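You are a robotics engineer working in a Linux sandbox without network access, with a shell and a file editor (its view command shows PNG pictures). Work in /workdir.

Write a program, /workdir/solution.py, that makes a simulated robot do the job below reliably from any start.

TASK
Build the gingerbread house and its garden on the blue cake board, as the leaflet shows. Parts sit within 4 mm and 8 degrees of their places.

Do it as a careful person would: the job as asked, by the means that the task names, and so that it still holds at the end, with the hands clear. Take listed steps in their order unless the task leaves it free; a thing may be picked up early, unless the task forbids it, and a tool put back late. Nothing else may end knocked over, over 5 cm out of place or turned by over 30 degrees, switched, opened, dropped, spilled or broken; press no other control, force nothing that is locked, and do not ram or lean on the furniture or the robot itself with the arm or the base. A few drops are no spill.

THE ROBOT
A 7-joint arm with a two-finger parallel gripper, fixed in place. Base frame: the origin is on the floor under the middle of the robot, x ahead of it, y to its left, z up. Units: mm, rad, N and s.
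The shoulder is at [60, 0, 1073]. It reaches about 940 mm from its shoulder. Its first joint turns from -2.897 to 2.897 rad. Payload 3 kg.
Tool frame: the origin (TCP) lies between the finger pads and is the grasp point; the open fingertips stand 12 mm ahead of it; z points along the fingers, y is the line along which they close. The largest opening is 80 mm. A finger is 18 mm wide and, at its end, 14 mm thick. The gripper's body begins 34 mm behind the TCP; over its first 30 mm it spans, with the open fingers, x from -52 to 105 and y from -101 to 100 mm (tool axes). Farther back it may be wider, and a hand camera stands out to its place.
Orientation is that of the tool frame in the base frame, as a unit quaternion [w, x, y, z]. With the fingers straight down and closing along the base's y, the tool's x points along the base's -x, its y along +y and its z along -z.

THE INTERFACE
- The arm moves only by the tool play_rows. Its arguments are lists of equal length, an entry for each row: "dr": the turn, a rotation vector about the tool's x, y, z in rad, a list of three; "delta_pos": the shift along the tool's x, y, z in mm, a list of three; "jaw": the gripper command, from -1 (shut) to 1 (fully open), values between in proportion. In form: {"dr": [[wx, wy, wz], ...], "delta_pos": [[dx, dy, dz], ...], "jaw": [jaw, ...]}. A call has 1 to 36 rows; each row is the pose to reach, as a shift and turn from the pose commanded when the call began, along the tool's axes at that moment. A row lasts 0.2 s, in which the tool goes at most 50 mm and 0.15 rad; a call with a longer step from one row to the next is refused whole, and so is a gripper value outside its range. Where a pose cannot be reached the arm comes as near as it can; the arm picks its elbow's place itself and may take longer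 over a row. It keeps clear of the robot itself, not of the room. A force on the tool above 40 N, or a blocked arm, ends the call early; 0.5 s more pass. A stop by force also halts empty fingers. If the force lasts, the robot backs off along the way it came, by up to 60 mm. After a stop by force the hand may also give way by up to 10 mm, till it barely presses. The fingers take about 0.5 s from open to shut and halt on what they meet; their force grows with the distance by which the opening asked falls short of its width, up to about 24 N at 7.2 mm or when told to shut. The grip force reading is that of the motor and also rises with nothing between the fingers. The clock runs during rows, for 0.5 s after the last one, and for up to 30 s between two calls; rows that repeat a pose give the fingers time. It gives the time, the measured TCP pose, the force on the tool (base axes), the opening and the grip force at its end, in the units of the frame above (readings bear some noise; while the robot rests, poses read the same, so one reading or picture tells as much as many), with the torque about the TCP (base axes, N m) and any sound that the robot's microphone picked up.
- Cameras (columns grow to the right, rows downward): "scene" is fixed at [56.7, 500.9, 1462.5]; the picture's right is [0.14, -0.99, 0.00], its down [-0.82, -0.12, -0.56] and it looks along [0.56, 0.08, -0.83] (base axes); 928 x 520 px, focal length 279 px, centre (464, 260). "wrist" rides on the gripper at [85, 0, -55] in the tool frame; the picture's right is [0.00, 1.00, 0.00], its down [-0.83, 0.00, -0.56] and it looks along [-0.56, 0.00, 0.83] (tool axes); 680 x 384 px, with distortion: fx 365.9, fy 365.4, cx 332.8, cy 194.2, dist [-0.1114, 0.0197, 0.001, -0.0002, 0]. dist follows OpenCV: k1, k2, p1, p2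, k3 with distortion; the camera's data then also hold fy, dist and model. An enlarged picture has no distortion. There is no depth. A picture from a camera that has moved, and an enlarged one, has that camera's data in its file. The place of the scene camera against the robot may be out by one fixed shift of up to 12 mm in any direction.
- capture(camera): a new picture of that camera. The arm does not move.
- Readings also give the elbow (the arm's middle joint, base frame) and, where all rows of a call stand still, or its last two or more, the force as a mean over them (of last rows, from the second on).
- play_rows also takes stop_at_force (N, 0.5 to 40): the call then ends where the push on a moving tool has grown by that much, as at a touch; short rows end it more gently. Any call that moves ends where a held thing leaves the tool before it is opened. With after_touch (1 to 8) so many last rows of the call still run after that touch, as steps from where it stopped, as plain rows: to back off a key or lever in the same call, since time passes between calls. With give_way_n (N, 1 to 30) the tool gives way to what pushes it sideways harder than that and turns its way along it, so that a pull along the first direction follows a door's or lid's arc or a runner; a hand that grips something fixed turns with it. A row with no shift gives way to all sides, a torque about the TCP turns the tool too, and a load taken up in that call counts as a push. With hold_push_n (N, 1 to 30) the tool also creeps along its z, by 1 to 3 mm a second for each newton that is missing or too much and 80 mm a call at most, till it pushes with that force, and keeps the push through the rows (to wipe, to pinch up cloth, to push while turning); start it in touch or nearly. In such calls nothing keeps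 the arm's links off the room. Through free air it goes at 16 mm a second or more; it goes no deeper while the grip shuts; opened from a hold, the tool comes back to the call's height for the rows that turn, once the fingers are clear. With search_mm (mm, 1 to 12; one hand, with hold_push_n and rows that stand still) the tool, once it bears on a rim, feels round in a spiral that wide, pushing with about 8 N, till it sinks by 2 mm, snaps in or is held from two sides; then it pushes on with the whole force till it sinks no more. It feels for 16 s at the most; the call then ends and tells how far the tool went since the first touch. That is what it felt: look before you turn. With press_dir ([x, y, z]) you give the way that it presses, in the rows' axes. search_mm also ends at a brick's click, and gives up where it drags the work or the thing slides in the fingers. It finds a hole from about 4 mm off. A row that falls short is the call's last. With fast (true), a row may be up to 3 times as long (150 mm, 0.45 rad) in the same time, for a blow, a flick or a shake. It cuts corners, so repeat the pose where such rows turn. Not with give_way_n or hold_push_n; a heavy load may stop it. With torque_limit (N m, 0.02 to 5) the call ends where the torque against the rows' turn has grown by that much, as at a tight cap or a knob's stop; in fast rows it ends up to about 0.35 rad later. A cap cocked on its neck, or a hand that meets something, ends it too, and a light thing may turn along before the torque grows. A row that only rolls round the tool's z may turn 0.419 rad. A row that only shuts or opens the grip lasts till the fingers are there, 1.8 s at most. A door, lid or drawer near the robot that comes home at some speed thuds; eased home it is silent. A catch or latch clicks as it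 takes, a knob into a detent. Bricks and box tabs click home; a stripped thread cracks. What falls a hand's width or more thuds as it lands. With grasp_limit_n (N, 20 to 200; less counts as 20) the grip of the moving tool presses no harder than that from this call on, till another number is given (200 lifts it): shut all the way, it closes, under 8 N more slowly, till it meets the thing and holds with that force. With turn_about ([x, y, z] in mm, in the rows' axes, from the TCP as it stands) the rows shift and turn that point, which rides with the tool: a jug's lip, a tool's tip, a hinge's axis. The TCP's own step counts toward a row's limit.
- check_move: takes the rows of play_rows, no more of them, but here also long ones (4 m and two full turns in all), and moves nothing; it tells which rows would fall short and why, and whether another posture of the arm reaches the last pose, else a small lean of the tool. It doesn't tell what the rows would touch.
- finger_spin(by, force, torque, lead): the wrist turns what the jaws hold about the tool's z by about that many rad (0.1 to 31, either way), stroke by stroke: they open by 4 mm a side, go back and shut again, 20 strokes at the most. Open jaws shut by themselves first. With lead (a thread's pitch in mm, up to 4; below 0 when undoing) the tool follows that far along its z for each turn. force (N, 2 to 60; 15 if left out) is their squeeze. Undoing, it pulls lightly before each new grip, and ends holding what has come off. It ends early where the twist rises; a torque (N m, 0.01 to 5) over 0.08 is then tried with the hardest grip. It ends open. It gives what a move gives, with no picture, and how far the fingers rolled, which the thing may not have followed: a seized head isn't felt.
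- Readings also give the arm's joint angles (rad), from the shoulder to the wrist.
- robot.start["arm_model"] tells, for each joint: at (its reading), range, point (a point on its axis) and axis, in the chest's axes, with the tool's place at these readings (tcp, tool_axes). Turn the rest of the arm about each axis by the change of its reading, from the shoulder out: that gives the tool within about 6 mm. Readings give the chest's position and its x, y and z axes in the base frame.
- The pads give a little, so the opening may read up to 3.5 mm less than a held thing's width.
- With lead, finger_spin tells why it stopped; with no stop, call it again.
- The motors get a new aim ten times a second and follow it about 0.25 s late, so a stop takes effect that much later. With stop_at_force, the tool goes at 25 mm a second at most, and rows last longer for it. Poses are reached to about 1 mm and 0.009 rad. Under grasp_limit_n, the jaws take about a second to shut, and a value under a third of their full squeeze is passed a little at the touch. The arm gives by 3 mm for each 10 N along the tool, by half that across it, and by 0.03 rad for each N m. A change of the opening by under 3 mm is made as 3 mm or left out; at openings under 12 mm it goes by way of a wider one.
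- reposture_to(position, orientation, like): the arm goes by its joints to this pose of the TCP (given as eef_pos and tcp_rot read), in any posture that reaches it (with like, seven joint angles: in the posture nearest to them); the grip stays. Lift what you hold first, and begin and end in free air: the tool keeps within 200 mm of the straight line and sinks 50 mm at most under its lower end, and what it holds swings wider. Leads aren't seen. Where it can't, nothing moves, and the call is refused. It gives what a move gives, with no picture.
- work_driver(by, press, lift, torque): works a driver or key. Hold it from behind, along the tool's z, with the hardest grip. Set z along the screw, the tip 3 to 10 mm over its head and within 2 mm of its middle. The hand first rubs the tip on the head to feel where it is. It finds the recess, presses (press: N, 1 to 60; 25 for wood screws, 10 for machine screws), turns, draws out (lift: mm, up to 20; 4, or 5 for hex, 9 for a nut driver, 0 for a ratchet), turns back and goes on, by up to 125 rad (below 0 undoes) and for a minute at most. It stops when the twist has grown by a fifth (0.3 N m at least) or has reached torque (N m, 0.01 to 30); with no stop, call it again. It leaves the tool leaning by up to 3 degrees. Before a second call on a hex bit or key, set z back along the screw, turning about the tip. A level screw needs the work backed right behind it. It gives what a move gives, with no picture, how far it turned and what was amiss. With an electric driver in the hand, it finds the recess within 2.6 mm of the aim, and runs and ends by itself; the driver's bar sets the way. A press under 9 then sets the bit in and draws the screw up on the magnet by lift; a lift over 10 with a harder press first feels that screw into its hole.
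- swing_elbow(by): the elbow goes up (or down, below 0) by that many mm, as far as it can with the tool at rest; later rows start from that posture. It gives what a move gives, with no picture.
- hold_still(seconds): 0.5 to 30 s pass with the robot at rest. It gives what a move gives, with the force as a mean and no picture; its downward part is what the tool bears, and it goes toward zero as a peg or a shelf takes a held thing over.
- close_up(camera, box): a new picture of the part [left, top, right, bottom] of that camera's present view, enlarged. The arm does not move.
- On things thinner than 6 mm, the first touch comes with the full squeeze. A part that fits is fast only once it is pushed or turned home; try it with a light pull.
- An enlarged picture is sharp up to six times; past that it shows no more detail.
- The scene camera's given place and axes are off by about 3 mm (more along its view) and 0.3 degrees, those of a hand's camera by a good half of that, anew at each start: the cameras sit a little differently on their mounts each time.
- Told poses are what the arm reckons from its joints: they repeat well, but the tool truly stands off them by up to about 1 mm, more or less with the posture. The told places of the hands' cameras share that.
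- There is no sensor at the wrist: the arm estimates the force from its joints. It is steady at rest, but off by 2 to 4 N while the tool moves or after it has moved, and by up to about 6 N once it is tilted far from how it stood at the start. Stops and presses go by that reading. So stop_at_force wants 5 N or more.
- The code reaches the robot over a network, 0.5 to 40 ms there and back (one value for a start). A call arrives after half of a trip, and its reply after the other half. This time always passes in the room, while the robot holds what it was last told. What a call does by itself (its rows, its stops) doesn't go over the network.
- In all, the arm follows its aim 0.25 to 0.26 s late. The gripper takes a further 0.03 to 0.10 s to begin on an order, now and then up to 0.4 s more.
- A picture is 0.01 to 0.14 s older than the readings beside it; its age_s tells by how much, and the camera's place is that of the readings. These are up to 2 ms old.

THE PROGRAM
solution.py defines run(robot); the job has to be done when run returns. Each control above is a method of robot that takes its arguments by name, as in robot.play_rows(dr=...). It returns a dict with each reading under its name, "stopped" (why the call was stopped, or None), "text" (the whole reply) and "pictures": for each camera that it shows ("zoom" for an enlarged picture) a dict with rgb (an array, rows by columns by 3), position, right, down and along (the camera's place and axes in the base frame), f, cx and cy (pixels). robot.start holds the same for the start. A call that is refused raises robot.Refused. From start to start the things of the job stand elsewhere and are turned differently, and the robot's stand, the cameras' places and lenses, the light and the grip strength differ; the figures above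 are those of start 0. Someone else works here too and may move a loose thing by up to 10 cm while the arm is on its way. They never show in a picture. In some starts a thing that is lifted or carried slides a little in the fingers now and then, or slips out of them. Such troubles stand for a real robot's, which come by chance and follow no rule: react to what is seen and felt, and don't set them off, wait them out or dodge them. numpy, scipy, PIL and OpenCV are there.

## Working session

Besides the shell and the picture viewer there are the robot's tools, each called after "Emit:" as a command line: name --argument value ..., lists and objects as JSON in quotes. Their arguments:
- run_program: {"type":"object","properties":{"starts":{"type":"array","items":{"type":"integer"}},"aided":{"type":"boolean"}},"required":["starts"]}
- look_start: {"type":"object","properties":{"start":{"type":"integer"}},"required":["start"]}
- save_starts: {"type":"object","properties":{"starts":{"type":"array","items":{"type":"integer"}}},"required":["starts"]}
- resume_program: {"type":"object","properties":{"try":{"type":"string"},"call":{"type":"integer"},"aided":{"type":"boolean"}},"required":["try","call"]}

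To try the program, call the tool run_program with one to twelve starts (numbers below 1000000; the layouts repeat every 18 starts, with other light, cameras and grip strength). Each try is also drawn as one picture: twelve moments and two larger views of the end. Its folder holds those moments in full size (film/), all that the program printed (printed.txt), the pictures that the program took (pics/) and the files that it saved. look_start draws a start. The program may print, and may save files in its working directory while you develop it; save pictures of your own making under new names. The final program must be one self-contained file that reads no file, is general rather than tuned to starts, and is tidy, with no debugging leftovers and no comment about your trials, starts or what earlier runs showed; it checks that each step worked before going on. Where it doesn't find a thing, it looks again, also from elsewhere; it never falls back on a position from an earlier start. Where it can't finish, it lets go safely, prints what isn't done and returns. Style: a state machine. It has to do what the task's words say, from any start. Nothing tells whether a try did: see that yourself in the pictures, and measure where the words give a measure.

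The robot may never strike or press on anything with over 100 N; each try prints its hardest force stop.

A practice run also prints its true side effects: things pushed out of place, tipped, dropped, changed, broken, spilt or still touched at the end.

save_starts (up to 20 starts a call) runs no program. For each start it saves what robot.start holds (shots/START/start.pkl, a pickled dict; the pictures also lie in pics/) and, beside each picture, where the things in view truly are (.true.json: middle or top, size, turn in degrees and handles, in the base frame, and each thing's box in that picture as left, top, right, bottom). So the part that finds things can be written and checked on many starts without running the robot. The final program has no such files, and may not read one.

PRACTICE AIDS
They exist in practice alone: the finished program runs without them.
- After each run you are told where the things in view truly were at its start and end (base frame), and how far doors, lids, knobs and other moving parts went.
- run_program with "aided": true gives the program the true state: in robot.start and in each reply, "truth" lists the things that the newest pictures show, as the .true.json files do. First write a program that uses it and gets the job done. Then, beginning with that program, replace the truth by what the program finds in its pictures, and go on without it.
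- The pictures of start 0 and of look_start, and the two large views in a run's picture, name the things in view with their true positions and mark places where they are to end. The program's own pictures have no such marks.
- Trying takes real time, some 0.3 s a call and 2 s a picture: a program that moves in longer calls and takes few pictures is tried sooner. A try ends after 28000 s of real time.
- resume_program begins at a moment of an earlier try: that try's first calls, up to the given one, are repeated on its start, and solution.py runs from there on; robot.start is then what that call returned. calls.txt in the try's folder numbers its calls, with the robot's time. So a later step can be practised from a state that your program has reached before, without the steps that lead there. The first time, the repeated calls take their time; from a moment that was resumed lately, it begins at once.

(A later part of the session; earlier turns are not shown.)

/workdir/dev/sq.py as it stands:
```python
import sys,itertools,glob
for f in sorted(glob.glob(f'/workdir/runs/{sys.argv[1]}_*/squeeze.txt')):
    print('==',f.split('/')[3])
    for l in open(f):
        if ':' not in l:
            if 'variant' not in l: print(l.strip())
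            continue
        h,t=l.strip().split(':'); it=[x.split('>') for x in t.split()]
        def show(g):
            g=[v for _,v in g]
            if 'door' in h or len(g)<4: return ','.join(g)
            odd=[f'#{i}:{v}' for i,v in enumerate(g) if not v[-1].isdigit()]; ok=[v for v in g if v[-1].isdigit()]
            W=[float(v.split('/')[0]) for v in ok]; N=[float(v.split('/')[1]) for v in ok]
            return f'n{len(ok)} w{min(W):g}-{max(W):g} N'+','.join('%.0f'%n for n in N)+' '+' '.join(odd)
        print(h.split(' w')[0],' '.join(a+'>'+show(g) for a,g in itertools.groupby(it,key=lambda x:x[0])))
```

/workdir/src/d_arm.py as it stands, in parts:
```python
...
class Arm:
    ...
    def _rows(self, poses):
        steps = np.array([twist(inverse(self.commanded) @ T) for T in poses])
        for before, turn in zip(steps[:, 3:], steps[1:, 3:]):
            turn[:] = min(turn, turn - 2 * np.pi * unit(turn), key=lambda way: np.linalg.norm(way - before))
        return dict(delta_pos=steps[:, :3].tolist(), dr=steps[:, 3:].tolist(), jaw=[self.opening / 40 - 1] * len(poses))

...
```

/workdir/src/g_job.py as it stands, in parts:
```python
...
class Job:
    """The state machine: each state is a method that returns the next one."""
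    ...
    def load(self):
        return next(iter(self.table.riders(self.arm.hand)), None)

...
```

```bash
cd /workdir && cat dev/wrap.py dev/mk.py dev/fen.py; cd dev; python3 fen.py 028; cd ..; python3 dev/sq.py 022; python3 dev/sq.py 023
```

```text
# ======================= development wrapper =======================
import pickle as _pk, time as _time, traceback as _tb, base64 as _b64
_LOG, _CUR = [], {'call': 0, 'state': '', 'truth': None, 'job': None, 'time': 0}
def _r(T): t = twist(T); return '[%.1f %.1f %.1f|%.1f %.1f %.1f]' % (*t[:3], *np.degrees(t[3:]))
def _name(b):
    t = _CUR['job'].table
    return getattr(b, 'name', None) or {id(t.board): 'board', id(t.rack): 'rack', id(t.tray): 'tray', id(t.leaflet): 'leaflet'}.get(id(b), '?')
def _say(*a):
    _LOG.append(('say', ' '.join(str(x) for x in a)))
class _Proxy:
    def __init__(self, robot): self.r, self.start, self.Refused = robot, robot.start, robot.Refused
    def __getattr__(self, name):
        def call(**k):
            _CUR['call'] += 1; t = _time.time()
            try: rep = getattr(self.r, name)(**k)
            except self.r.Refused as e:
                _say('   REFUSED', name, str(e)[:200]); raise
            if rep.get('truth'): _CUR['truth'] = rep['truth']
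            _CUR['time'] = rep.get('time_s', _CUR['time'])
            _LOG.append(('call', _CUR['call'], name, k, {a: b for a, b in rep.items() if a != 'pictures'}, _time.time() - t))
            if name == 'check_move':
                if 'would fall short' in rep: _say('   short', str(rep['would fall short'])[:160])
            elif name != 'close_up':
                _say('   #%d %s n%d d%s f%s w%.1f g%.0f %s' % (_CUR['call'], name[:4], len(k.get('jaw', [])), np.round(k.get('delta_pos', [[0]])[-1], 1).tolist(), rep['force'], rep['width'], rep['grasp_force'], (rep['stopped'] or '')[:90] + str(rep.get('heard', '') or '')))
            return rep
        return call
def _snap(job):
    B = job.table.bodies; idx = {id(b): i for i, b in enumerate(B)}; idx[id(job.arm.hand)] = -1
    return [(b.local.copy(), idx[id(b.carrier)] if b.carrier else None, b.T.copy()) for b in B]
_look, _fit, _locate = Arm.look, fit, Table.locate
def _look2(self, camera='wrist', box=None):
    v = _look(self, camera, box); v.id = _CUR['call']
    _LOG.append(('view', v.id, v.T.copy(), v.focal, v.middle, self.T.copy(), self.width, self.gains, _CUR['state'], _snap(_CUR['job']), _CUR['truth']))
    return v
Arm.look = _look2
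def _truth_err(b):
    c = b.centre; best = min(_CUR['truth'] or [], key=lambda t: np.linalg.norm(c - t['centre']), default=None)
    if best is None or np.linalg.norm(c - best['centre']) > 12: return ''
    return ' err%s %.0f t%s' % (np.round(c - best['centre'], 1).tolist(), np.degrees(wrapped(2 * (heading(b.T[:3, 0]) - rad(best['yaw']))) / 2), best['tilt'])
def fit(body, views, others, spread, reach, riders=(), frame=None):
    before = body.T; s = _fit(body, views, others, spread, reach, riders, frame)
    if not _CUR.get('quiet'):
        F = before if frame is None else frame
        _say('  fit %s %s %.2f %s%s' % (_name(body), [v.id for v in views], s, _r(inverse(F) @ body.T @ inverse(before) @ F), _truth_err(body)))
        _LOG.append(('fit', _name(body), _CUR['job'].table.bodies.index(body), [v.id for v in views], s, before, np.array(spread), reach, frame, _snap(_CUR['job'])))
    _CUR['best'] = max(_CUR.get('best', 0), s); _CUR.setdefault('all', []).append(s)
    return s
def _locate2(self, body, *a, **k):
    _CUR['quiet'], _CUR['best'] = True, 0; ok = _locate(self, body, *a, **k); _CUR['quiet'] = False
    _say('  locate', _name(body), [v.id for v in a[0]], ok, '%.2f' % _CUR['best'], _r(body.T), _truth_err(body)); return ok
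Table.locate = _locate2
_refit_held = Table.refit_held
def _rh(self, part, squash, views, pads):
    before = part.T; _CUR['quiet'], _CUR['best'], _CUR['all'] = True, 0, []; r = _refit_held(self, part, squash, views, pads); _CUR['quiet'] = False
    _say('  held', part.name, [v.id for v in views], 'as %.2f best %.2f' % (_CUR['all'][0], _CUR['best']), 'MOVED ' + _r(inverse(pads) @ part.T @ inverse(before) @ pads) if gap(before, part.T)[0] > 0.01 else '', _truth_err(part)); return r
Table.refit_held = _rh
_identify = Table.identify
def _id2(self, part, views, guesses):
    _CUR['quiet'], _CUR['best'], _CUR['all'] = True, 0, []; ok = _identify(self, part, views, guesses); _CUR['quiet'] = False
    seat = _CUR['job'].plan.seated
    _say('  ident', part.name, [v.id for v in views], ok, np.round(_CUR['all'], 2).tolist(), _r(inverse(seat) @ part.T) if gap(seat, part.T)[0] < 20 else 'at' + _r(part.T), _truth_err(part))
    _LOG.append(('fit', part.name, self.bodies.index(part), [v.id for v in views], _CUR['best'], part.T, None, 0, None, _snap(_CUR['job']))); return ok
Table.identify = _id2
def _state(job):
    P = job.table.parts; S = [s for st in job.steps for s in st]; plan = job.plan
    d = dict(snap=_snap(job), seats=[(P.index(s.part) if s.part else None, s.tries) for s in S], corr=job.arm.correction, gains=job.arm.gains, opening=job.arm.opening, plan=None)
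    if plan: d['plan'] = {**vars(plan), 'part': P.index(plan.part), 'seat': S.index(plan.seat) if plan.seat in S else 0, 'grip': vars(plan.grip)}
    return _pk.loads(_pk.dumps(d))
def _restore(job, d):
    B, P, S = job.table.bodies, job.table.parts, [s for st in job.steps for s in st]
    for b, (local, c, _) in zip(B, d['snap']): b.carrier, b.local = (None if c is None else job.arm.hand if c < 0 else B[c]), local
    for s, (p, n) in zip(S, d['seats']): s.part, s.tries = (None if p is None else P[p]), n
    job.arm.correction, job.arm.gains, job.arm.opening = d['corr'], d['gains'], d['opening']
    job.gates = list(S[d['plan']['seat']].gates) if d['plan'] else []
    if d['plan']: p = d['plan']; job.plan = Plan(**{**p, 'part': P[p['part']], 'seat': S[p['seat']], 'grip': Grip(**p['grip'])})
def run(robot):
    job = _CUR['job'] = Job(_Proxy(robot)); state = job.find_board; t0 = _time.time(); _CUR['truth'] = robot.start.get('truth')
    if _RESUME:
        name, _CUR['call'], d = _pk.loads(_b64.b64decode(_RESUME)); _restore(job, d); state = getattr(job, name)
    try:
        while state:
            n = _CUR['state'] = state.__name__; p = job.plan
            extra = ''
            if n == 'approach': extra = '%s grip %s%s open %.0f/%.0f drop %.1f try %d' % (p.part.name, _r(p.grip.pose @ inverse(pointing(0))), ' LEAN%.0f' % np.degrees(twist(p.grip.tipped)[3]) if p.grip.span > p.grip.width else '', p.pick_opening, p.place_opening, p.drop, p.seat.tries)
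            if n in ('release', 'check'): extra = p.part.name + ' off ' + _r(inverse(p.seated) @ p.part.T)
            _say('%s @%d t%.0f real%.0f %s' % (n.upper(), _CUR['call'], _CUR['time'], _time.time() - t0, extra))
            _LOG.append(('state', n, _CUR['call'], _state(job)))
            if n == 'choose' and sum(bool(s.part) for st in job.steps for s in st) >= _STOP: break
            state = state()
    except Exception:
        print(_tb.format_exc()[-900:]); _say(_tb.format_exc())
    finally:
        _LOG.append(('state', 'end', _CUR['call'], _state(job)))
        _pk.dump(_LOG, open('log.pkl', 'wb')); open('trace.txt', 'w').write('\n'.join(e[1] for e in _LOG if e[0] == 'say') + '\n')
        print('real %.0f s, sim %.0f s, calls %d' % (_time.time() - t0, _CUR['time'], _CUR['call']))
"""mk.py final | dev [stop=N] [resume=RUN:CALL]"""
import sys,glob,pickle,base64
src='\n'.join(open(f).read() for f in sorted(glob.glob('/workdir/src/*.py')))
opt=dict(a.split('=') for a in sys.argv[2:])
if sys.argv[1]=='dev':
    res=''
    if 'resume' in opt:
        run,call=opt['resume'].split(':'); L=pickle.load(open(glob.glob(f'/workdir/runs/{run}*/log.pkl')[0],'rb'))
        ev=[e for e in L if e[0]=='state' and e[2]==int(call)]; e=ev[int(opt.get('k',0))]
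        res=base64.b64encode(pickle.dumps((opt.get('state',e[1]),e[2],e[3]))).decode(); print('resume at',e[1])
    src+=open('/workdir/dev/wrap.py').read()+f'\n_STOP={opt.get("stop",99)}\n_RESUME={res!r}\n'
    if 'extra' in opt: src+=open(opt['extra']).read()
open('/workdir/solution.py','w').write(src); compile(src,'s','exec'); print(len(src.splitlines()),'lines')
import pickle,glob,sys
for d in sorted(glob.glob(f'/workdir/runs/{sys.argv[1]}_*')):
    L=pickle.load(open(d+'/log.pkl','rb')); J=[e for e in L if e[0]=='call' and e[2]=='play_rows']
    out=[];last=80;t=0;on=False;done=False
    for e in J:
        j=(e[3]['jaw'][-1]+1)*40; r=e[4]
        if j>70: on=True
        if on and not done and (abs(j-last)>0.01 or r.get('heard')):
            out.append('%.1f=%.1f'%(j,r['width'])+('/%.0f(%.1f)'%(r['grasp_force'],r['time_s']-t) if j<61 else '')+(' %s#%d'%(r['heard'],e[1]) if r.get('heard') else ''))
            done=bool(r.get('heard')) or j<30
        if j<70 and last>70 and j<30: on=False
        if j<30 and len(out)<3: out=[];done=False;on=False
        last=j;t=r['time_s']
    print(d[-7:],' '.join(out))
start10 74.0=73.6 77.7=77.8 80.0=77.8 74.0=73.6 63.0=62.7 59.3=59.8/0(1.7) crash#604
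start11 74.0=73.4 77.7=77.5 80.0=77.5 74.0=74.4 63.0=63.6 59.3=60.0/0(2.1) crash#668
start12 74.0=73.9 77.7=77.9 80.0=77.9 74.0=73.9 63.0=63.0 59.3=59.8/4(1.1) 74.0=73.9 77.7=77.9 80.0=77.9 74.0=73.9 63.0=63.0 59.3=59.8/5(1.1) 74.0=73.9 26.0=26.0/0(5.0)
start13 74.0=73.7 77.7=77.5 80.0=77.5 74.0=73.7 63.0=62.7 59.3=60.0/0(1.7) crash#579
start16 74.0=73.5 77.7=77.5 80.0=77.5 74.0=73.5 63.0=62.6 59.3=58.9/0(1.2) crash#612
start17 74.0=73.6 77.7=77.5 80.0=77.5 74.0=73.6 63.0=62.7 59.3=60.1/0(1.6) crash#568
start33 74.0=73.9 77.7=77.8 80.0=77.8 74.0=73.9 63.0=63.0 59.3=59.9/4(1.1) 74.0=73.9 77.7=77.8 80.0=77.8 74.0=73.9 63.0=63.0 59.3=59.9/4(1.2) 74.0=73.9 26.0=25.8/0(5.2)
_start6 74.0=73.9 77.7=77.8 80.0=77.8 74.0=73.9 63.0=62.7 59.3=58.9/0(1.0) crash#722
== 022_start1
fence edges two 59.7>60.0/0.3(60.0/0) 59.3>60.0/3.4(60.0/0) 58.9>60.0/3.3(60.0/0) 58.5>58.1/0.0(60.0/0) 58.1>58.1/0.0(60.0/0) 57.7>58.1/0.0(60.0/0) 57.3>57.0/0.0(60.0/0) 56.9>57.0/0.1(60.0/0) 56.5>56.2/0.1(60.0/0) 56.1>56.2/0.0(60.0/0) 55.7>56.2/0.0(60.0/0) 55.3>55.1/0.0(60.0/0)
fence edges direct 59.7>60.0/0.0(60.0/0) 59.3>60.0/3.2(60.0/0) 58.9>58.9/0.1(60.0/0) 58.5>58.1/0.1(60.0/0) 58.1>58.1/0.1(60.0/0) 57.7>58.1/0.1(60.0/0) 57.3>57.0/0.3(60.0/0) 56.9>57.0/0.0(60.0/0) 56.5>55.9/0.0(60.0/0) 56.1>55.9/0.1(60.0/0) 55.7>55.9/0.0(60.0/0) 55.3>55.1/0.1(60.0/0)
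candy stick  two 11.0>12.2/3.1(12.2/8) 10.4>12.2/8.1(12.2/8) 9.8>12.2/7.9(12.2/8) 9.2>12.2/15.2(12.2/8) 8.6>12.2/15.4(12.2/8) 8.0>12.2/15.5(12.2/8) 7.4>12.2/15.8(12.2/8) 6.8>12.2/23.1(12.2/8) 6.2>12.2/23.6(12.2/8) 5.6>12.2/31.5(12.2/15) 5.0>12.2/31.2(12.2/16) 4.4>12.2/31.0(12.2/8) 3.8>12.2/31.4(12.2/16) 3.2>12.2/31.7(12.2/16)
candy stick  direct 11.0>11.8/2.6(11.8/4) 10.4>11.8/3.9(11.8/4) 9.8>11.8/9.5(11.8/4) 9.2>11.8/9.0(11.8/4) 8.6>11.8/17.5(11.8/4) 8.0>11.8/16.8(11.8/4) 7.4>11.8/17.3(11.8/4) 6.8>11.8/17.5(11.8/4) 6.2>11.8/25.0(11.8/4) 5.6>11.8/24.9(11.8/4) 5.0>11.8/32.5(11.8/4) 4.4>11.8/32.8(11.8/4) 3.8>11.8/32.3(11.8/4) 3.2>11.8/33.0(11.8/4)
orange gumdrop  two 18.5>19.0/1.0(18.6/3) 18.1>18.6/2.9(18.6/4) 17.7>18.6/4.3(18.6/4) 17.3>18.6/4.0(18.6/4) 16.9>18.2/6.3(18.6/2) 16.5>18.2/5.4(18.2/0) 16.1>14.8/32.7(17.9/0) 15.7>16.7/2.6(17.9/0) 15.3>16.3/4.6(18.2/0) 14.9>16.3/6.5(18.2/0) 14.5>16.0/7.5(18.2/0) 14.1>16.0/7.8(18.2/0) 13.7>16.0/8.1(17.9/0) 13.3>16.0/11.0(17.9/0) 12.9>15.6/11.7(17.9/0)
== 023_start1
fence (1, 200) 4.5>4.6/0CRASH
fence (3, 20) 4.5>4.2/0CRASH
orange gumdrop (1, 200) 14>n5 w17.5-17.5 N15,15,15,15,15  15>n5 w17.5-17.9 N12,11,12,12,12  15.5>n5 w17.9-17.9 N9,8,11,8,8  16>n5 w17.9-17.9 N8,8,7,8,8  16.5>n4 w17.9-18.2 N6,7,7,8 #4:17.9/14(17.9/8) 17>n5 w18.2-18.6 N6,5,5,4,5  17.5>n5 w18.2-18.6 N5,4,4,4,4 
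purple gumdrop (3, 20) 14>n5 w17.5-17.5 N15,15,16,16,15  15>n5 w17.5-17.5 N14,13,14,12,14  15.5>n5 w17.9-17.9 N10,10,10,10,10  16>n5 w17.9-17.9 N11,10,10,10,8  16.5>n5 w17.9-18.2 N8,8,8,7,8  17>n5 w17.9-18.2 N7,6,5,8,7  17.5>n4 w16.7-18.6 N0,0,0,0 #0:14.4/35STOP
yellow gumdrop (1, 20) 14>n5 w16.7-17.1 N13,12,14,12,12  15>n5 w17.1-17.5 N10,10,9,8,11  15.5>n5 w17.1-17.5 N7,10,8,10,8  16>n5 w17.5-17.5 N7,7,7,7,7  16.5>n5 w17.5-17.5 N8,7,7,8,7  17>n4 w18.2-18.2 N0,0,0,0 #0:17.5/15(14.4/39) 17.5>n5 w17.1-19 N0,0,0,0,0 
wall (1, 200) 2.8>n4 w6.1-6.1 N16,15,15,14  3.5>n4 w4.6-4.9 N7,5,4,6  4>n4 w4.6-4.9 N0,3,0,3  5>n4 w4.9-6.1 N0,0,0,0  0>n4 w3.4-3.8 N39,39,39,39 
wall (3, 20) 2.8>n4 w5.3-5.3 N11,12,12,12  3.5>n4 w4.6-4.9 N4,0,6,4  4>n4 w4.6-12.5 N0,4,0,0  5>n4 w5.7-6.1 N0,0,0,0  0>n4 w4.2-4.2 N19,20,20,20 
chimney (1,20) 24.5>n3 w25.8-25.8 N4,8,8 #2:25.8/16(25.8/8) 24>n4 w25.8-25.8 N11,12,12,12  23.5>n4 w25.8-25.8 N12,11,12,12  23>n4 w25.8-25.8 N12,12,11,12 
pale tree (1,20) 32>n4 w33.1-33.4 N5,4,5,5  31.5>n4 w33.1-33.1 N8,10,10,10  31>n4 w33.1-33.1 N10,10,10,10  30.5>n4 w32.7-33.1 N10,10,10,12 
== 023_start2
fence (1, 200) 4.5>4.3/0CRASH
fence (3, 20) 4.5>4.0/0CRASH
orange gumdrop (1, 200) 14>n5 w17.2-17.2 N13,13,13,12,12  15>n5 w17.5-17.5 N10,10,10,9,10  15.5>n5 w17.5-17.8 N8,9,8,8,8  16>n5 w17.8-18.2 N6,6,6,7,8  16.5>n5 w17.8-18.2 N6,6,6,6,6  17>n5 w18.2-18.5 N3,5,6,5,5  17.5>n4 w17.8-18.5 N3,3,1,1 #2:15.8/20STOP
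purple gumdrop (3, 20) 14>n5 w17.2-17.2 N13,14,12,13,13  15>n5 w17.5-17.5 N9,9,9,8,9  15.5>n5 w17.5-17.5 N9,9,8,8,8  16>n5 w17.8-17.8 N6,7,6,6,7  16.5>n5 w18.2-18.2 N5,4,5,6,4  17>n5 w18.2-18.2 N5,6,5,5,5  17.5>n5 w18.5-18.5 N3,2,3,3,3 
yellow gumdrop (1, 20) 14>n5 w17.5-17.5 N12,12,13,12,13  15>n5 w17.5-17.8 N10,10,10,9,10  15.5>n5 w17.8-17.8 N9,8,9,8,9  16>n5 w18.2-18.2 N7,8,7,7,8  16.5>n5 w18.2-18.2 N7,6,6,6,6  17>n5 w18.2-18.2 N5,5,5,5,5  17.5>n5 w18.5-18.5 N3,3,2,2,2 
wall (1, 200) 2.8>n4 w6.6-6.6 N19,19,19,19  3.5>n4 w6.6-6.6 N20,10,19,19  4>n4 w6.6-6.6 N18,19,19,19  5>n4 w6.6-6.6 N19,19,19,19  0>n4 w6.3-6.3 N21,21,21,21 
wall (3, 20) 2.8>n4 w6.3-6.6 N19,20,19,20  3.5>n4 w6.3-6.6 N20,19,10,20  4>n4 w6.3-6.3 N18,19,19,19  5>n4 w6.3-6.6 N4,19,4,19  0>n4 w5.9-6.3 N21,21,22,21 
chimney (1,20) 24.5>n4 w26.1-26.1 N4,4,4,4  24>n4 w26.1-26.1 N6,6,7,6  23.5>n4 w26.1-26.1 N8,9,8,8  23>n4 w26.1-26.1 N10,10,10,11 
pale tree (1,20) 32>n4 w33.3-33.3 N5,5,6,6  31.5>n4 w33.3-33.3 N6,6,6,6  31>n4 w33.3-33.3 N8,8,8,8  30.5>n4 w33.3-33.3 N10,10,10,10 
== 023_start3
fence (1, 200) 4.5>4.1/0CRASH
fence (3, 20) 4.5>4.0/0STOPCRASH
orange gumdrop (1, 200) 14>n5 w16.9-16.9 N11,13,12,12,12  15>n5 w17.1-17.3 N9,10,11,10,10  15.5>n5 w17.3-17.5 N6,8,6,8,8  16>n5 w17.5-17.5 N7,7,8,8,8  16.5>n5 w17.6-17.8 N6,5,5,6,5  17>n3 w17.8-18.2 N4,3,3 #1:17.6/2STOP #4:15.8/22STOP 17.5>n5 w15.8-18 N4,1,21,5,2 
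purple gumdrop (3, 20) 14>n5 w16.7-16.7 N11,10,11,10,10  15>n5 w16.9-17.1 N8,10,8,8,8  15.5>n5 w16.9-17.1 N7,8,8,8,7  16>n5 w17.3-17.5 N5,7,6,7,7  16.5>n5 w17.6-18 N4,5,5,5,5  17>n4 w16.9-18.2 N4,4,3,0 #3:14.8/24STOP 17.5>n5 w17.3-17.5 N0,0,0,0,0 
yellow gumdrop (1, 20) 14>n5 w16.9-16.9 N13,13,11,12,12  15>n5 w17.3-17.3 N9,9,9,9,10  15.5>n5 w17.3-17.3 N9,9,9,9,9  16>n5 w17.5-17.6 N7,7,7,5,7  16.5>n5 w17.6-17.8 N5,5,6,5,7  17>n3 w17.6-18.2 N4,5,3 #1:17.6/9(18.0/4) #4:17.6/10(15.1/24) 17.5>n5 w17.5-17.8 N0,0,0,0,0 
wall (1, 200) 2.8>n3 w5.9-6.1 N21,14,12 #2:5.9/24(5.9/12) 3.5>n4 w5.9-5.9 N10,10,9,10  4>n3 w5.9-5.9 N8,7,8 #0:5.8/23(5.9/8) 5>n4 w6.1-6.1 N5,5,5,4  0>n4 w5.8-5.8 N24,24,24,24 
wall (3, 20) 2.8>n4 w5.9-6.1 N20,12,12,12  3.5>n4 w5.8-5.9 N23,10,11,10  4>n4 w5.8-5.9 N25,8,8,8  5>n4 w5.9-5.9 N5,3,5,5  0>n4 w5.8-5.8 N24,23,20,23 
chimney (1,20) 24.5>n4 w25.9-25.9 N7,7,5,4  24>n4 w25.9-25.9 N7,7,7,7  23.5>n4 w25.9-25.9 N10,10,10,10  23>n4 w25.9-25.9 N12,12,12,12 
pale tree (1,20) 32>n4 w33.3-33.5 N6,7,6,6  31.5>n4 w33.1-33.3 N6,7,5,7  31>n4 w32.9-33.1 N8,8,9,9  30.5>n4 w32.9-32.9 N11,11,11,11 
== 023_start5
fence (1, 200) 4.5>4.2/0CRASH
fence (3, 20) 4.5>3.6/0CRASH
orange gumdrop (1, 200) 14>n5 w17.2-17.2 N16,17,17,17,17  15>n5 w17.3-17.6 N11,12,13,12,12  15.5>n5 w17.6-17.6 N10,9,9,9,9  16>n5 w17.6-17.6 N9,9,9,9,9  16.5>n5 w17.8-17.9 N7,8,6,8,6  17>n5 w18.2-18.3 N5,4,5,5,4  17.5>n5 w18.3-18.3 N4,4,4,5,5 
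purple gumdrop (3, 20) 14>n5 w16.9-17 N16,16,16,16,16  15>n5 w17.2-17.3 N12,13,12,12,13  15.5>n5 w17.6-17.6 N10,9,10,10,9  16>n5 w17.3-17.6 N9,9,9,9,11  16.5>n5 w17.6-17.8 N7,10,7,9,9  17>n4 w16.9-17.9 N0,0,0,0 #0:16.5/3STOP 17.5>n5 w17.8-17.9 N0,0,0,0,0 
yellow gumdrop (1, 20) 14>n5 w16.9-17 N16,15,16,15,16  15>n5 w17.2-17.3 N12,13,14,13,13  15.5>n5 w17.4-17.7 N8,11,10,10,10  16>n5 w17.6-17.8 N9,12,7,8,9  16.5>n5 w17.8-17.9 N6,7,5,8,6  17>n4 w16.6-18.1 N5,0,0,0 #1:17.7/9(15.9/3) 17.5>n5 w17.6-17.6 N0,0,0,0,0 
wall (1, 200) 2.8>n4 w6-6 N20,18,18,18  3.5>n4 w5.5-5.5 N8,12,11,12  4>n4 w5.5-5.5 N11,11,11,11  5>n3 w5.3-5.7 N3,6,4 #1:4.9/44STOP 0>n4 w4.8-4.9 N45,44,45,45 
wall (3, 20) 2.8>n4 w5.2-5.6 N18,16,14,13  3.5>n4 w4.9-5.2 N8,9,6,6  4>n4 w4.8-4.9 N6,8,5,5  5>n4 w4.9-6 N0,4,0,0  0>n4 w4.7-4.8 N18,18,19,18 
chimney (1,20) 24.5>n4 w26-26 N6,10,8,9  24>n4 w26-26 N9,8,9,9  23.5>n4 w26-26 N14,13,14,13  23>n4 w26-26 N18,13,18,14 
pale tree (1,20) 32>n3 w33.3-33.4 N6,5,4 #3:33.0/18(33.3/5) 31.5>n4 w33.1-33.1 N8,9,9,9  31>n4 w33.1-33.1 N9,9,9,9  30.5>n4 w33-33 N13,12,12,13 Traceback (most recent call last):
  File "/workdir/dev/sq.py", line 8, in <module>
    h,t=l.strip().split(':'); it=[x.split('>') for x in t.split()]
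    ^^^
ValueError: too many values to unpack (expected 2)
```

```bash
cd /workdir && cat > dev/ex12.py <<'EOF'

def _exp(self):
    arm = self.arm
    out=[]; last=[0]
    def jaw(*os, **k):
        rows=arm._rows([arm.commanded]*len(os)); rows['jaw']=[o/40-1 for o in os]
        r=arm.robot.play_rows(**rows,**k); dt=r['time_s']-last[0]; last[0]=r['time_s']
        return '%s=%.2f/%.1f(%.1f)'%('_'.join('%g'%o for o in os),r['width'],r['grasp_force'],dt)
    def vern(): return ' '.join(jaw(o).split('=')[1].split('/')[0] for o in (74.4,71.4,68.4,65.4,62.4))
    out.append(jaw(0)+' | '+vern())
    for low in (30,30,30,40,40,50,50,20,20,10,10,8,8,5,5):
        out.append(jaw(80)+' '+jaw(low)+' | '+vern())
    for a in (60.0,60.4,60.8,61.2,61.6,62.0):
        out.append(jaw(70)+' '+jaw(62.4)+' '+jaw(a)+' '+jaw(a)+' '+jaw(a,a,a))
    for i in range(4):
        out.append(jaw(40,75)+' | '+vern())
    out.append(str([arm.robot.capture(camera='wrist').get('grasp_force') for _ in range(1)]))
    out.append(' '.join('%.2f/%.2f'%(r['width'],r['grasp_force']) for r in [arm.robot.hold_still(seconds=0.5) for _ in range(6)]))
    open('squeeze.txt','w').write('\n'.join(out)+'\n')
Job.find_board=_exp
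EOF
python3 dev/mk.py dev extra=dev/ex12.py
```

```text
1947 lines
```

Emit:
run_program --starts '[1,2,5]' --aided true

```text
start 1: the program ran to its end; ended at 174 s after 166 calls; force stops 0; side effects: none; picture: runs/029_start1/film.png
truly, at the start (base frame, mm): cake board middle [573.0, 422.0, 754.0], turned -43.0 degrees; gingerbread gable middle [399.0, 647.0, 802.0], turned -44.0 degrees; gingerbread wall middle [308.0, 661.0, 779.0], turned -44.0 degrees; gingerbread roof middle [779.0, 256.0, 757.0], turned -52.0 degrees; dark tree biscuit middle [217.0, 601.0, 785.0], turned -44.0 degrees; pale tree biscuit middle [254.0, 640.0, 789.0], turned -44.0 degrees; fence wafer middle [180.0, 563.0, 767.0], turned -44.0 degrees; candy stick middle [339.0, 485.0, 778.0], turned -44.0 degrees; gingerbread gable middle [407.0, 713.0, 802.0], turned -44.0 degrees; gingerbread wall middle [389.0, 584.0, 779.0], turned -44.0 degrees; gingerbread roof middle [847.0, 170.0, 757.0], turned -52.0 degrees; dark tree biscuit middle [282.0, 539.0, 785.0], turned -44.0 degrees; pale tree biscuit middle [319.0, 577.0, 789.0], turned -44.0 degrees; fence wafer middle [246.0, 501.0, 767.0], turned -44.0 degrees; candy stick middle [375.0, 524.0, 778.0], turned -44.0 degrees; chocolate door middle [302.0, 447.0, 773.0], turned -44.0 degrees
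truly, at the end (base frame, mm): cake board middle [573.0, 422.0, 754.0], turned -43.0 degrees; gingerbread gable middle [399.0, 647.0, 802.0], turned -44.0 degrees; gingerbread wall middle [308.0, 661.0, 779.0], turned -44.0 degrees; gingerbread roof middle [779.0, 256.0, 757.0], turned -52.0 degrees; dark tree biscuit middle [217.0, 601.0, 785.0], turned -44.0 degrees; pale tree biscuit middle [254.0, 640.0, 789.0], turned -44.0 degrees; fence wafer middle [180.0, 563.0, 767.0], turned -44.0 degrees; candy stick middle [339.0, 485.0, 778.0], turned -44.0 degrees; gingerbread gable middle [407.0, 713.0, 802.0], turned -44.0 degrees; gingerbread wall middle [389.0, 584.0, 779.0], turned -44.0 degrees; gingerbread roof middle [847.0, 170.0, 757.0], turned -52.0 degrees; dark tree biscuit middle [282.0, 539.0, 785.0], turned -44.0 degrees; pale tree biscuit middle [319.0, 577.0, 789.0], turned -44.0 degrees; fence wafer middle [246.0, 501.0, 767.0], turned -44.0 degrees; candy stick middle [375.0, 524.0, 778.0], turned -44.0 degrees; chocolate door middle [302.0, 447.0, 773.0], turned -44.0 degrees
Traceback (most recent call last):
  File "solution.py", line 1918, in run
    state = state()
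  File "solution.py", line 1944, in _exp
    out.append(str([arm.robot.capture(camera='wrist').get('grasp_force') for _ in range(1)]))
                    ~~~~~~~~~~~~~~~~~^^^^^^^^^^^^^^^^
  File "solution.py", line 1853, in call
    _say('   #%d %s n%d d%s f%s w%.1f g%.0f %s' % (_CUR['call'], name[:4], len(k.get('jaw', [])), np.round(k.get('delta_pos', [[0]])[-1], 1).tolist(), rep['force'], rep['width'], rep['grasp_force'], (rep['stopped'] or '')[:90] + str(rep.get('heard', '') or '')))
                                                                                                                                                       ~~~^^^^^^^^^
KeyError: 'force'

real 136 s, sim 174 s, calls 166

start 2: the program ran to its end; ended at 171 s after 166 calls; force stops 0; side effects: none; picture: runs/029_start2/film.png
truly, at the start (base frame, mm): cake board middle [502.0, 350.0, 754.0], turned -53.0 degrees; gingerbread gable middle [330.0, 578.0, 802.0], turned -48.0 degrees; gingerbread wall middle [239.0, 598.0, 779.0], turned -48.0 degrees; gingerbread roof middle [718.0, 219.0, 757.0], turned -43.0 degrees; dark tree biscuit middle [145.0, 544.0, 785.0], turned -48.0 degrees; pale tree biscuit middle [184.0, 580.0, 789.0], turned -48.0 degrees; fence wafer middle [106.0, 508.0, 767.0], turned -48.0 degrees; candy stick middle [259.0, 420.0, 778.0], turned -48.0 degrees; gingerbread gable middle [342.0, 643.0, 802.0], turned -48.0 degrees; gingerbread wall middle [315.0, 515.0, 779.0], turned -48.0 degrees; gingerbread roof middle [798.0, 144.0, 757.0], turned -43.0 degrees; dark tree biscuit middle [206.0, 478.0, 785.0], turned -48.0 degrees; pale tree biscuit middle [245.0, 513.0, 789.0], turned -48.0 degrees; fence wafer middle [167.0, 442.0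, 767.0], turned -48.0 degrees; candy stick middle [298.0, 456.0, 778.0], turned -48.0 degrees; chocolate door middle [219.0, 384.0, 773.0], turned -48.0 degrees
truly, at the end (base frame, mm): cake board middle [502.0, 350.0, 754.0], turned -53.0 degrees; gingerbread gable middle [330.0, 578.0, 802.0], turned -48.0 degrees; gingerbread wall middle [239.0, 598.0, 779.0], turned -48.0 degrees; gingerbread roof middle [718.0, 219.0, 757.0], turned -43.0 degrees; dark tree biscuit middle [145.0, 544.0, 785.0], turned -48.0 degrees; pale tree biscuit middle [184.0, 580.0, 789.0], turned -48.0 degrees; fence wafer middle [106.0, 508.0, 767.0], turned -48.0 degrees; candy stick middle [259.0, 420.0, 778.0], turned -48.0 degrees; gingerbread gable middle [342.0, 643.0, 802.0], turned -48.0 degrees; gingerbread wall middle [315.0, 515.0, 779.0], turned -48.0 degrees; gingerbread roof middle [798.0, 144.0, 757.0], turned -43.0 degrees; dark tree biscuit middle [206.0, 478.0, 785.0], turned -48.0 degrees; pale tree biscuit middle [245.0, 513.0, 789.0], turned -48.0 degrees; fence wafer middle [167.0, 442.0, 767.0], turned -48.0 degrees; candy stick middle [298.0, 456.0, 778.0], turned -48.0 degrees; chocolate door middle [219.0, 384.0, 773.0], turned -48.0 degrees
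Traceback (most recent call last):
  File "solution.py", line 1918, in run
    state = state()
  File "solution.py", line 1944, in _exp
    out.append(str([arm.robot.capture(camera='wrist').get('grasp_force') for _ in range(1)]))
                    ~~~~~~~~~~~~~~~~~^^^^^^^^^^^^^^^^
  File "solution.py", line 1853, in call
    _say('   #%d %s n%d d%s f%s w%.1f g%.0f %s' % (_CUR['call'], name[:4], len(k.get('jaw', [])), np.round(k.get('delta_pos', [[0]])[-1], 1).tolist(), rep['force'], rep['width'], rep['grasp_force'], (rep['stopped'] or '')[:90] + str(rep.get('heard', '') or '')))
                                                                                                                                                       ~~~^^^^^^^^^
KeyError: 'force'

real 131 s, sim 170 s, calls 166

start 5: the program ran to its end; ended at 164 s after 166 calls; force stops 0; side effects: none; picture: runs/029_start5/film.png
truly, at the start (base frame, mm): cake board middle [506.0, 340.0, 754.0], turned -39.0 degrees; gingerbread gable middle [330.0, 578.0, 802.0], turned -45.0 degrees; gingerbread wall middle [239.0, 594.0, 779.0], turned -45.0 degrees; gingerbread roof middle [710.0, 194.0, 757.0], turned -48.0 degrees; dark tree biscuit middle [147.0, 536.0, 785.0], turned -45.0 degrees; pale tree biscuit middle [185.0, 573.0, 789.0], turned -45.0 degrees; fence wafer middle [110.0, 499.0, 767.0], turned -45.0 degrees; candy stick middle [266.0, 417.0, 778.0], turned -45.0 degrees; gingerbread gable middle [339.0, 643.0, 802.0], turned -45.0 degrees; gingerbread wall middle [318.0, 515.0, 779.0], turned -45.0 degrees; gingerbread roof middle [783.0, 112.0, 757.0], turned -48.0 degrees; dark tree biscuit middle [211.0, 472.0, 785.0], turned -45.0 degrees; pale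 tree biscuit middle [248.0, 510.0, 789.0], turned -45.0 degrees; fence wafer middle [173.0, 435.0, 767.0], turned -45.0 degrees; candy stick middle [303.0, 455.0, 778.0], turned -45.0 degrees; chocolate door middle [228.0, 380.0, 773.0], turned -45.0 degrees
truly, at the end (base frame, mm): cake board middle [506.0, 340.0, 754.0], turned -39.0 degrees; gingerbread gable middle [330.0, 578.0, 802.0], turned -45.0 degrees; gingerbread wall middle [239.0, 594.0, 779.0], turned -45.0 degrees; gingerbread roof middle [710.0, 194.0, 757.0], turned -48.0 degrees; dark tree biscuit middle [147.0, 536.0, 785.0], turned -45.0 degrees; pale tree biscuit middle [185.0, 573.0, 789.0], turned -45.0 degrees; fence wafer middle [110.0, 499.0, 767.0], turned -45.0 degrees; candy stick middle [266.0, 417.0, 778.0], turned -45.0 degrees; gingerbread gable middle [339.0, 643.0, 802.0], turned -45.0 degrees; gingerbread wall middle [318.0, 515.0, 779.0], turned -45.0 degrees; gingerbread roof middle [783.0, 112.0, 757.0], turned -48.0 degrees; dark tree biscuit middle [211.0, 472.0, 785.0], turned -45.0 degrees; pale tree biscuit middle [248.0, 510.0, 789.0], turned -45.0 degrees; fence wafer middle [173.0, 435.0, 767.0], turned -45.0 degrees; candy stick middle [303.0, 455.0, 778.0], turned -45.0 degrees; chocolate door middle [228.0, 380.0, 773.0], turned -45.0 degrees
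Traceback (most recent call last):
  File "solution.py", line 1918, in run
    state = state()
  File "solution.py", line 1944, in _exp
    out.append(str([arm.robot.capture(camera='wrist').get('grasp_force') for _ in range(1)]))
                    ~~~~~~~~~~~~~~~~~^^^^^^^^^^^^^^^^
  File "solution.py", line 1853, in call
    _say('   #%d %s n%d d%s f%s w%.1f g%.0f %s' % (_CUR['call'], name[:4], len(k.get('jaw', [])), np.round(k.get('delta_pos', [[0]])[-1], 1).tolist(), rep['force'], rep['width'], rep['grasp_force'], (rep['stopped'] or '')[:90] + str(rep.get('heard', '') or '')))
                                                                                                                                                       ~~~^^^^^^^^^
KeyError: 'force'

real 128 s, sim 164 s, calls 166
```

```bash
cd /workdir && cat > dev/jw.py <<'EOF'
import pickle,glob,sys
for d in sorted(glob.glob(f'/workdir/runs/{sys.argv[1]}_*')):
    L=pickle.load(open(d+'/log.pkl','rb')); J=[e for e in L if e[0]=='call' and e[2]=='play_rows']
    print('==',d); t=0; line=''
    for e in J:
        js=[round((j+1)*40,1) for j in e[3]['jaw']]; r=e[4]; dt=r['time_s']-t; t=r['time_s']
        if js[0] in (80,70) or js==[40,75]: print(line); line=''
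        line+=(' %.1f'%r['width'] if js[0] in (74.4,71.4,68.4,65.4,62.4,80,70) else ' [%s=%.1f/%.0f(%.1f)]'%('_'.join('%g'%j for j in js),r['width'],r['grasp_force'],dt))
    print(line)
print(J[-1][4]['text'])
EOF
python3 dev/jw.py 029
```

```text
== /workdir/runs/029_start1
 [0=0.0/30(1.2)] 74.9 71.8 68.8 65.7 62.7
 79.8 [30=30.0/0(1.1)] 74.9 71.8 68.8 65.7 62.7
 79.8 [30=30.0/0(1.1)] 74.5 71.4 68.8 65.7 62.7
 79.4 [30=29.6/0(1.1)] 74.9 71.8 68.8 65.7 62.7
 79.8 [40=39.9/0(0.9)] 74.9 71.8 68.8 65.7 62.7
 79.8 [40=39.9/0(1.0)] 74.9 71.8 68.8 65.7 62.7
 79.8 [50=49.8/0(1.0)] 74.9 71.8 68.8 65.7 62.7
 79.8 [50=49.8/0(1.0)] 74.9 71.8 68.8 65.7 62.7
 79.8 [20=19.8/0(1.2)] 74.9 71.8 68.8 65.7 62.7
 79.8 [20=20.1/0(1.1)] 74.1 71.1 68.0 65.0 61.9
 80.2 [10=10.3/0(1.3)] 74.1 71.1 68.0 65.0 61.9
 80.2 [10=9.9/0(1.5)] 74.5 71.4 68.4 65.4 62.3
 79.4 [8=8.7/0(1.1)] 74.9 71.8 68.8 65.7 62.7
 79.8 [8=7.6/0(1.2)] 74.5 71.4 68.4 65.4 62.3
 80.2 [5=4.6/0(1.2)] 74.5 71.4 68.4 65.4 62.3
 80.2 [5=4.2/0(1.1)] 74.1 71.1 68.0 65.4 62.3
 70.3 62.3 [60=59.3/0(1.3)] [60=59.3/0(0.8)] [60_60_60=59.3/0(1.1)]
 70.3 62.3 [60.4=62.3/0(0.8)] [60.4=62.3/0(0.7)] [60.4_60.4_60.4=62.3/0(1.2)]
 70.3 62.3 [60.8=62.3/0(0.7)] [60.8=62.3/0(0.8)] [60.8_60.8_60.8=62.3/0(1.1)]
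 70.3 62.3 [61.2=62.3/0(0.8)] [61.2=62.3/0(0.7)] [61.2_61.2_61.2=62.3/0(1.2)]
 70.3 62.3 [61.6=62.3/0(0.7)] [61.6=62.3/0(0.8)] [61.6_61.6_61.6=62.3/0(1.1)]
 70.3 62.3 [62=62.3/0(0.8)] [62=62.3/0(0.8)] [62_62_62=62.3/0(1.1)]
 [40_75=75.2/0(1.4)] 75.2 71.1 68.0 65.4 62.3
 [40_75=75.2/0(1.4)] 75.2 71.1 68.0 65.4 62.3
 [40_75=75.2/0(1.3)] 75.2 71.1 68.0 65.4 62.3
 [40_75=75.2/0(1.4)] 75.2 71.1 68.0 65.4 62.3
== /workdir/runs/029_start2
 [0=0.0/17(1.2)] 74.2 71.3 68.3 65.3 62.4
 79.9 [30=30.0/0(0.9)] 74.2 71.3 68.3 65.3 62.4
 79.9 [30=30.4/0(1.1)] 74.6 71.6 68.6 65.7 62.7
 79.9 [30=30.4/0(1.1)] 74.6 71.6 68.6 65.7 62.7
 79.9 [40=39.6/0(1.0)] 74.6 71.6 68.6 65.7 62.7
 79.9 [40=39.6/0(1.0)] 74.6 71.6 68.6 65.7 62.7
 79.9 [50=49.8/0(0.9)] 74.6 71.6 68.6 65.7 62.7
 79.9 [50=49.8/0(1.0)] 74.6 71.6 68.6 65.7 62.7
 79.9 [20=20.1/0(1.1)] 74.2 71.3 68.3 65.3 62.0
 79.9 [20=20.5/0(1.1)] 74.9 71.9 68.6 65.7 62.7
 79.9 [10=9.9/0(1.2)] 74.9 71.9 68.6 65.7 62.7
 79.9 [10=9.6/0(1.1)] 74.2 71.3 68.3 65.3 62.0
 79.9 [8=8.2/0(1.1)] 74.9 71.9 69.0 66.0 63.0
 79.9 [8=8.2/0(1.2)] 74.6 71.6 68.6 65.3 62.4
 79.5 [5=5.0/0(1.1)] 74.9 71.9 69.0 66.0 63.0
 79.9 [5=5.6/0(1.1)] 74.6 71.6 68.6 65.3 62.4
 69.6 62.4 [60=59.4/0(1.2)] [60=59.4/0(0.7)] [60_60_60=59.4/0(1.2)]
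 69.6 62.4 [60.4=59.4/0(1.2)] [60.4=59.4/0(0.8)] [60.4_60.4_60.4=59.4/0(1.1)]
 69.6 62.4 [60.8=62.4/0(0.7)] [60.8=62.4/0(0.7)] [60.8_60.8_60.8=62.4/0(1.2)]
 69.6 62.4 [61.2=62.4/0(0.7)] [61.2=62.4/0(0.7)] [61.2_61.2_61.2=62.4/0(1.2)]
 69.6 62.4 [61.6=62.4/0(0.7)] [61.6=62.4/0(0.7)] [61.6_61.6_61.6=62.4/0(1.2)]
 69.6 62.4 [62=62.4/0(0.8)] [62=62.4/0(0.7)] [62_62_62=62.4/0(1.1)]
 [40_75=75.6/0(1.4)] 75.6 71.6 68.6 65.3 62.4
 [40_75=75.6/0(1.3)] 75.6 71.6 68.6 65.3 62.4
 [40_75=75.6/0(1.4)] 75.6 71.6 68.6 65.3 62.4
 [40_75=75.6/0(1.4)] 75.6 71.6 68.6 65.3 62.4
== /workdir/runs/029_start5
 [0=0.0/35(1.2)] 74.1 71.1 68.1 65.1 62.1
 80.0 [30=29.9/0(1.1)] 74.6 71.6 68.6 65.7 62.7
 79.6 [30=29.9/0(0.9)] 74.6 71.6 68.6 65.7 62.7
 79.6 [30=29.9/0(1.1)] 74.8 71.8 68.8 65.8 62.8
 79.8 [40=39.8/0(0.9)] 74.8 71.8 68.8 65.8 62.8
 79.8 [40=39.8/0(0.9)] 74.8 71.8 68.8 65.8 62.8
 79.8 [50=49.8/0(0.9)] 74.8 71.8 68.8 65.8 62.8
 79.8 [50=49.8/0(0.9)] 74.8 71.8 68.8 65.8 62.8
 79.8 [20=19.8/0(1.1)] 73.8 70.9 67.9 64.9 61.9
 80.0 [20=19.9/0(1.1)] 73.8 70.9 67.9 64.9 61.9
 80.0 [10=9.8/0(1.1)] 74.8 71.8 68.8 65.8 62.8
 79.8 [10=9.4/0(1.5)] 74.5 71.5 68.5 65.5 62.5
 79.6 [8=8.8/0(1.1)] 74.1 71.1 68.1 65.1 62.1
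 80.0 [8=8.1/0(1.2)] 74.0 71.0 68.0 65.0 62.0
 80.0 [5=5.9/0(1.1)] 73.8 70.9 67.9 64.9 61.9
 80.0 [5=5.9/0(1.1)] 74.8 71.8 68.8 65.8 62.8
 69.8 62.8 [60=59.8/0(0.7)] [60=59.8/0(0.7)] [60_60_60=59.8/0(1.1)]
 69.8 62.8 [60.4=59.8/0(1.2)] [60.4=59.8/0(0.7)] [60.4_60.4_60.4=59.8/0(1.2)]
 69.8 62.8 [60.8=59.8/0(1.2)] [60.8=59.8/0(0.7)] [60.8_60.8_60.8=59.8/0(1.1)]
 69.8 62.8 [61.2=62.8/0(0.7)] [61.2=62.8/0(0.7)] [61.2_61.2_61.2=62.8/0(1.2)]
 69.8 62.8 [61.6=62.8/0(0.7)] [61.6=62.8/0(0.7)] [61.6_61.6_61.6=62.8/0(1.1)]
 69.8 62.8 [62=62.8/0(0.7)] [62=62.8/0(0.7)] [62_62_62=62.8/0(1.1)]
 [40_75=74.8/0(1.3)] 74.8 71.8 68.8 65.8 62.8
 [40_75=74.8/0(1.3)] 74.8 71.8 68.8 65.8 62.8
 [40_75=74.8/0(1.8)] 74.8 71.8 68.8 65.8 62.8
 [40_75=74.8/0(1.3)] 74.8 71.8 68.8 65.8 62.8
time_s: 163.9
eef_pos: [350.7, 436.6, 1030.0]
tcp_rot: [0.0, 0.0, 1.0, 0.0]
force: [-0.1, 0.0, 0.0]
mean force: [-0.03, -0.04, -0.02]
torque: [-0.06, -0.03, 0.02]
width: 62.8
grasp_force: 0.0
joint angles: [0.983, -0.023, 0.002, 2.208, 0.0, 0.956, 0.983]
elbow: [102.0, 62.0, 1391.0]
joints allow a turn about the tool's z of: [1.047, -4.538]
chest position: [0.2, -0.0, 1072.9]
chest axes: [[1.0, 0.0, 0.0], [0.0, 1.0, 0.0], [0.0, 0.0, 1.0]]
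```

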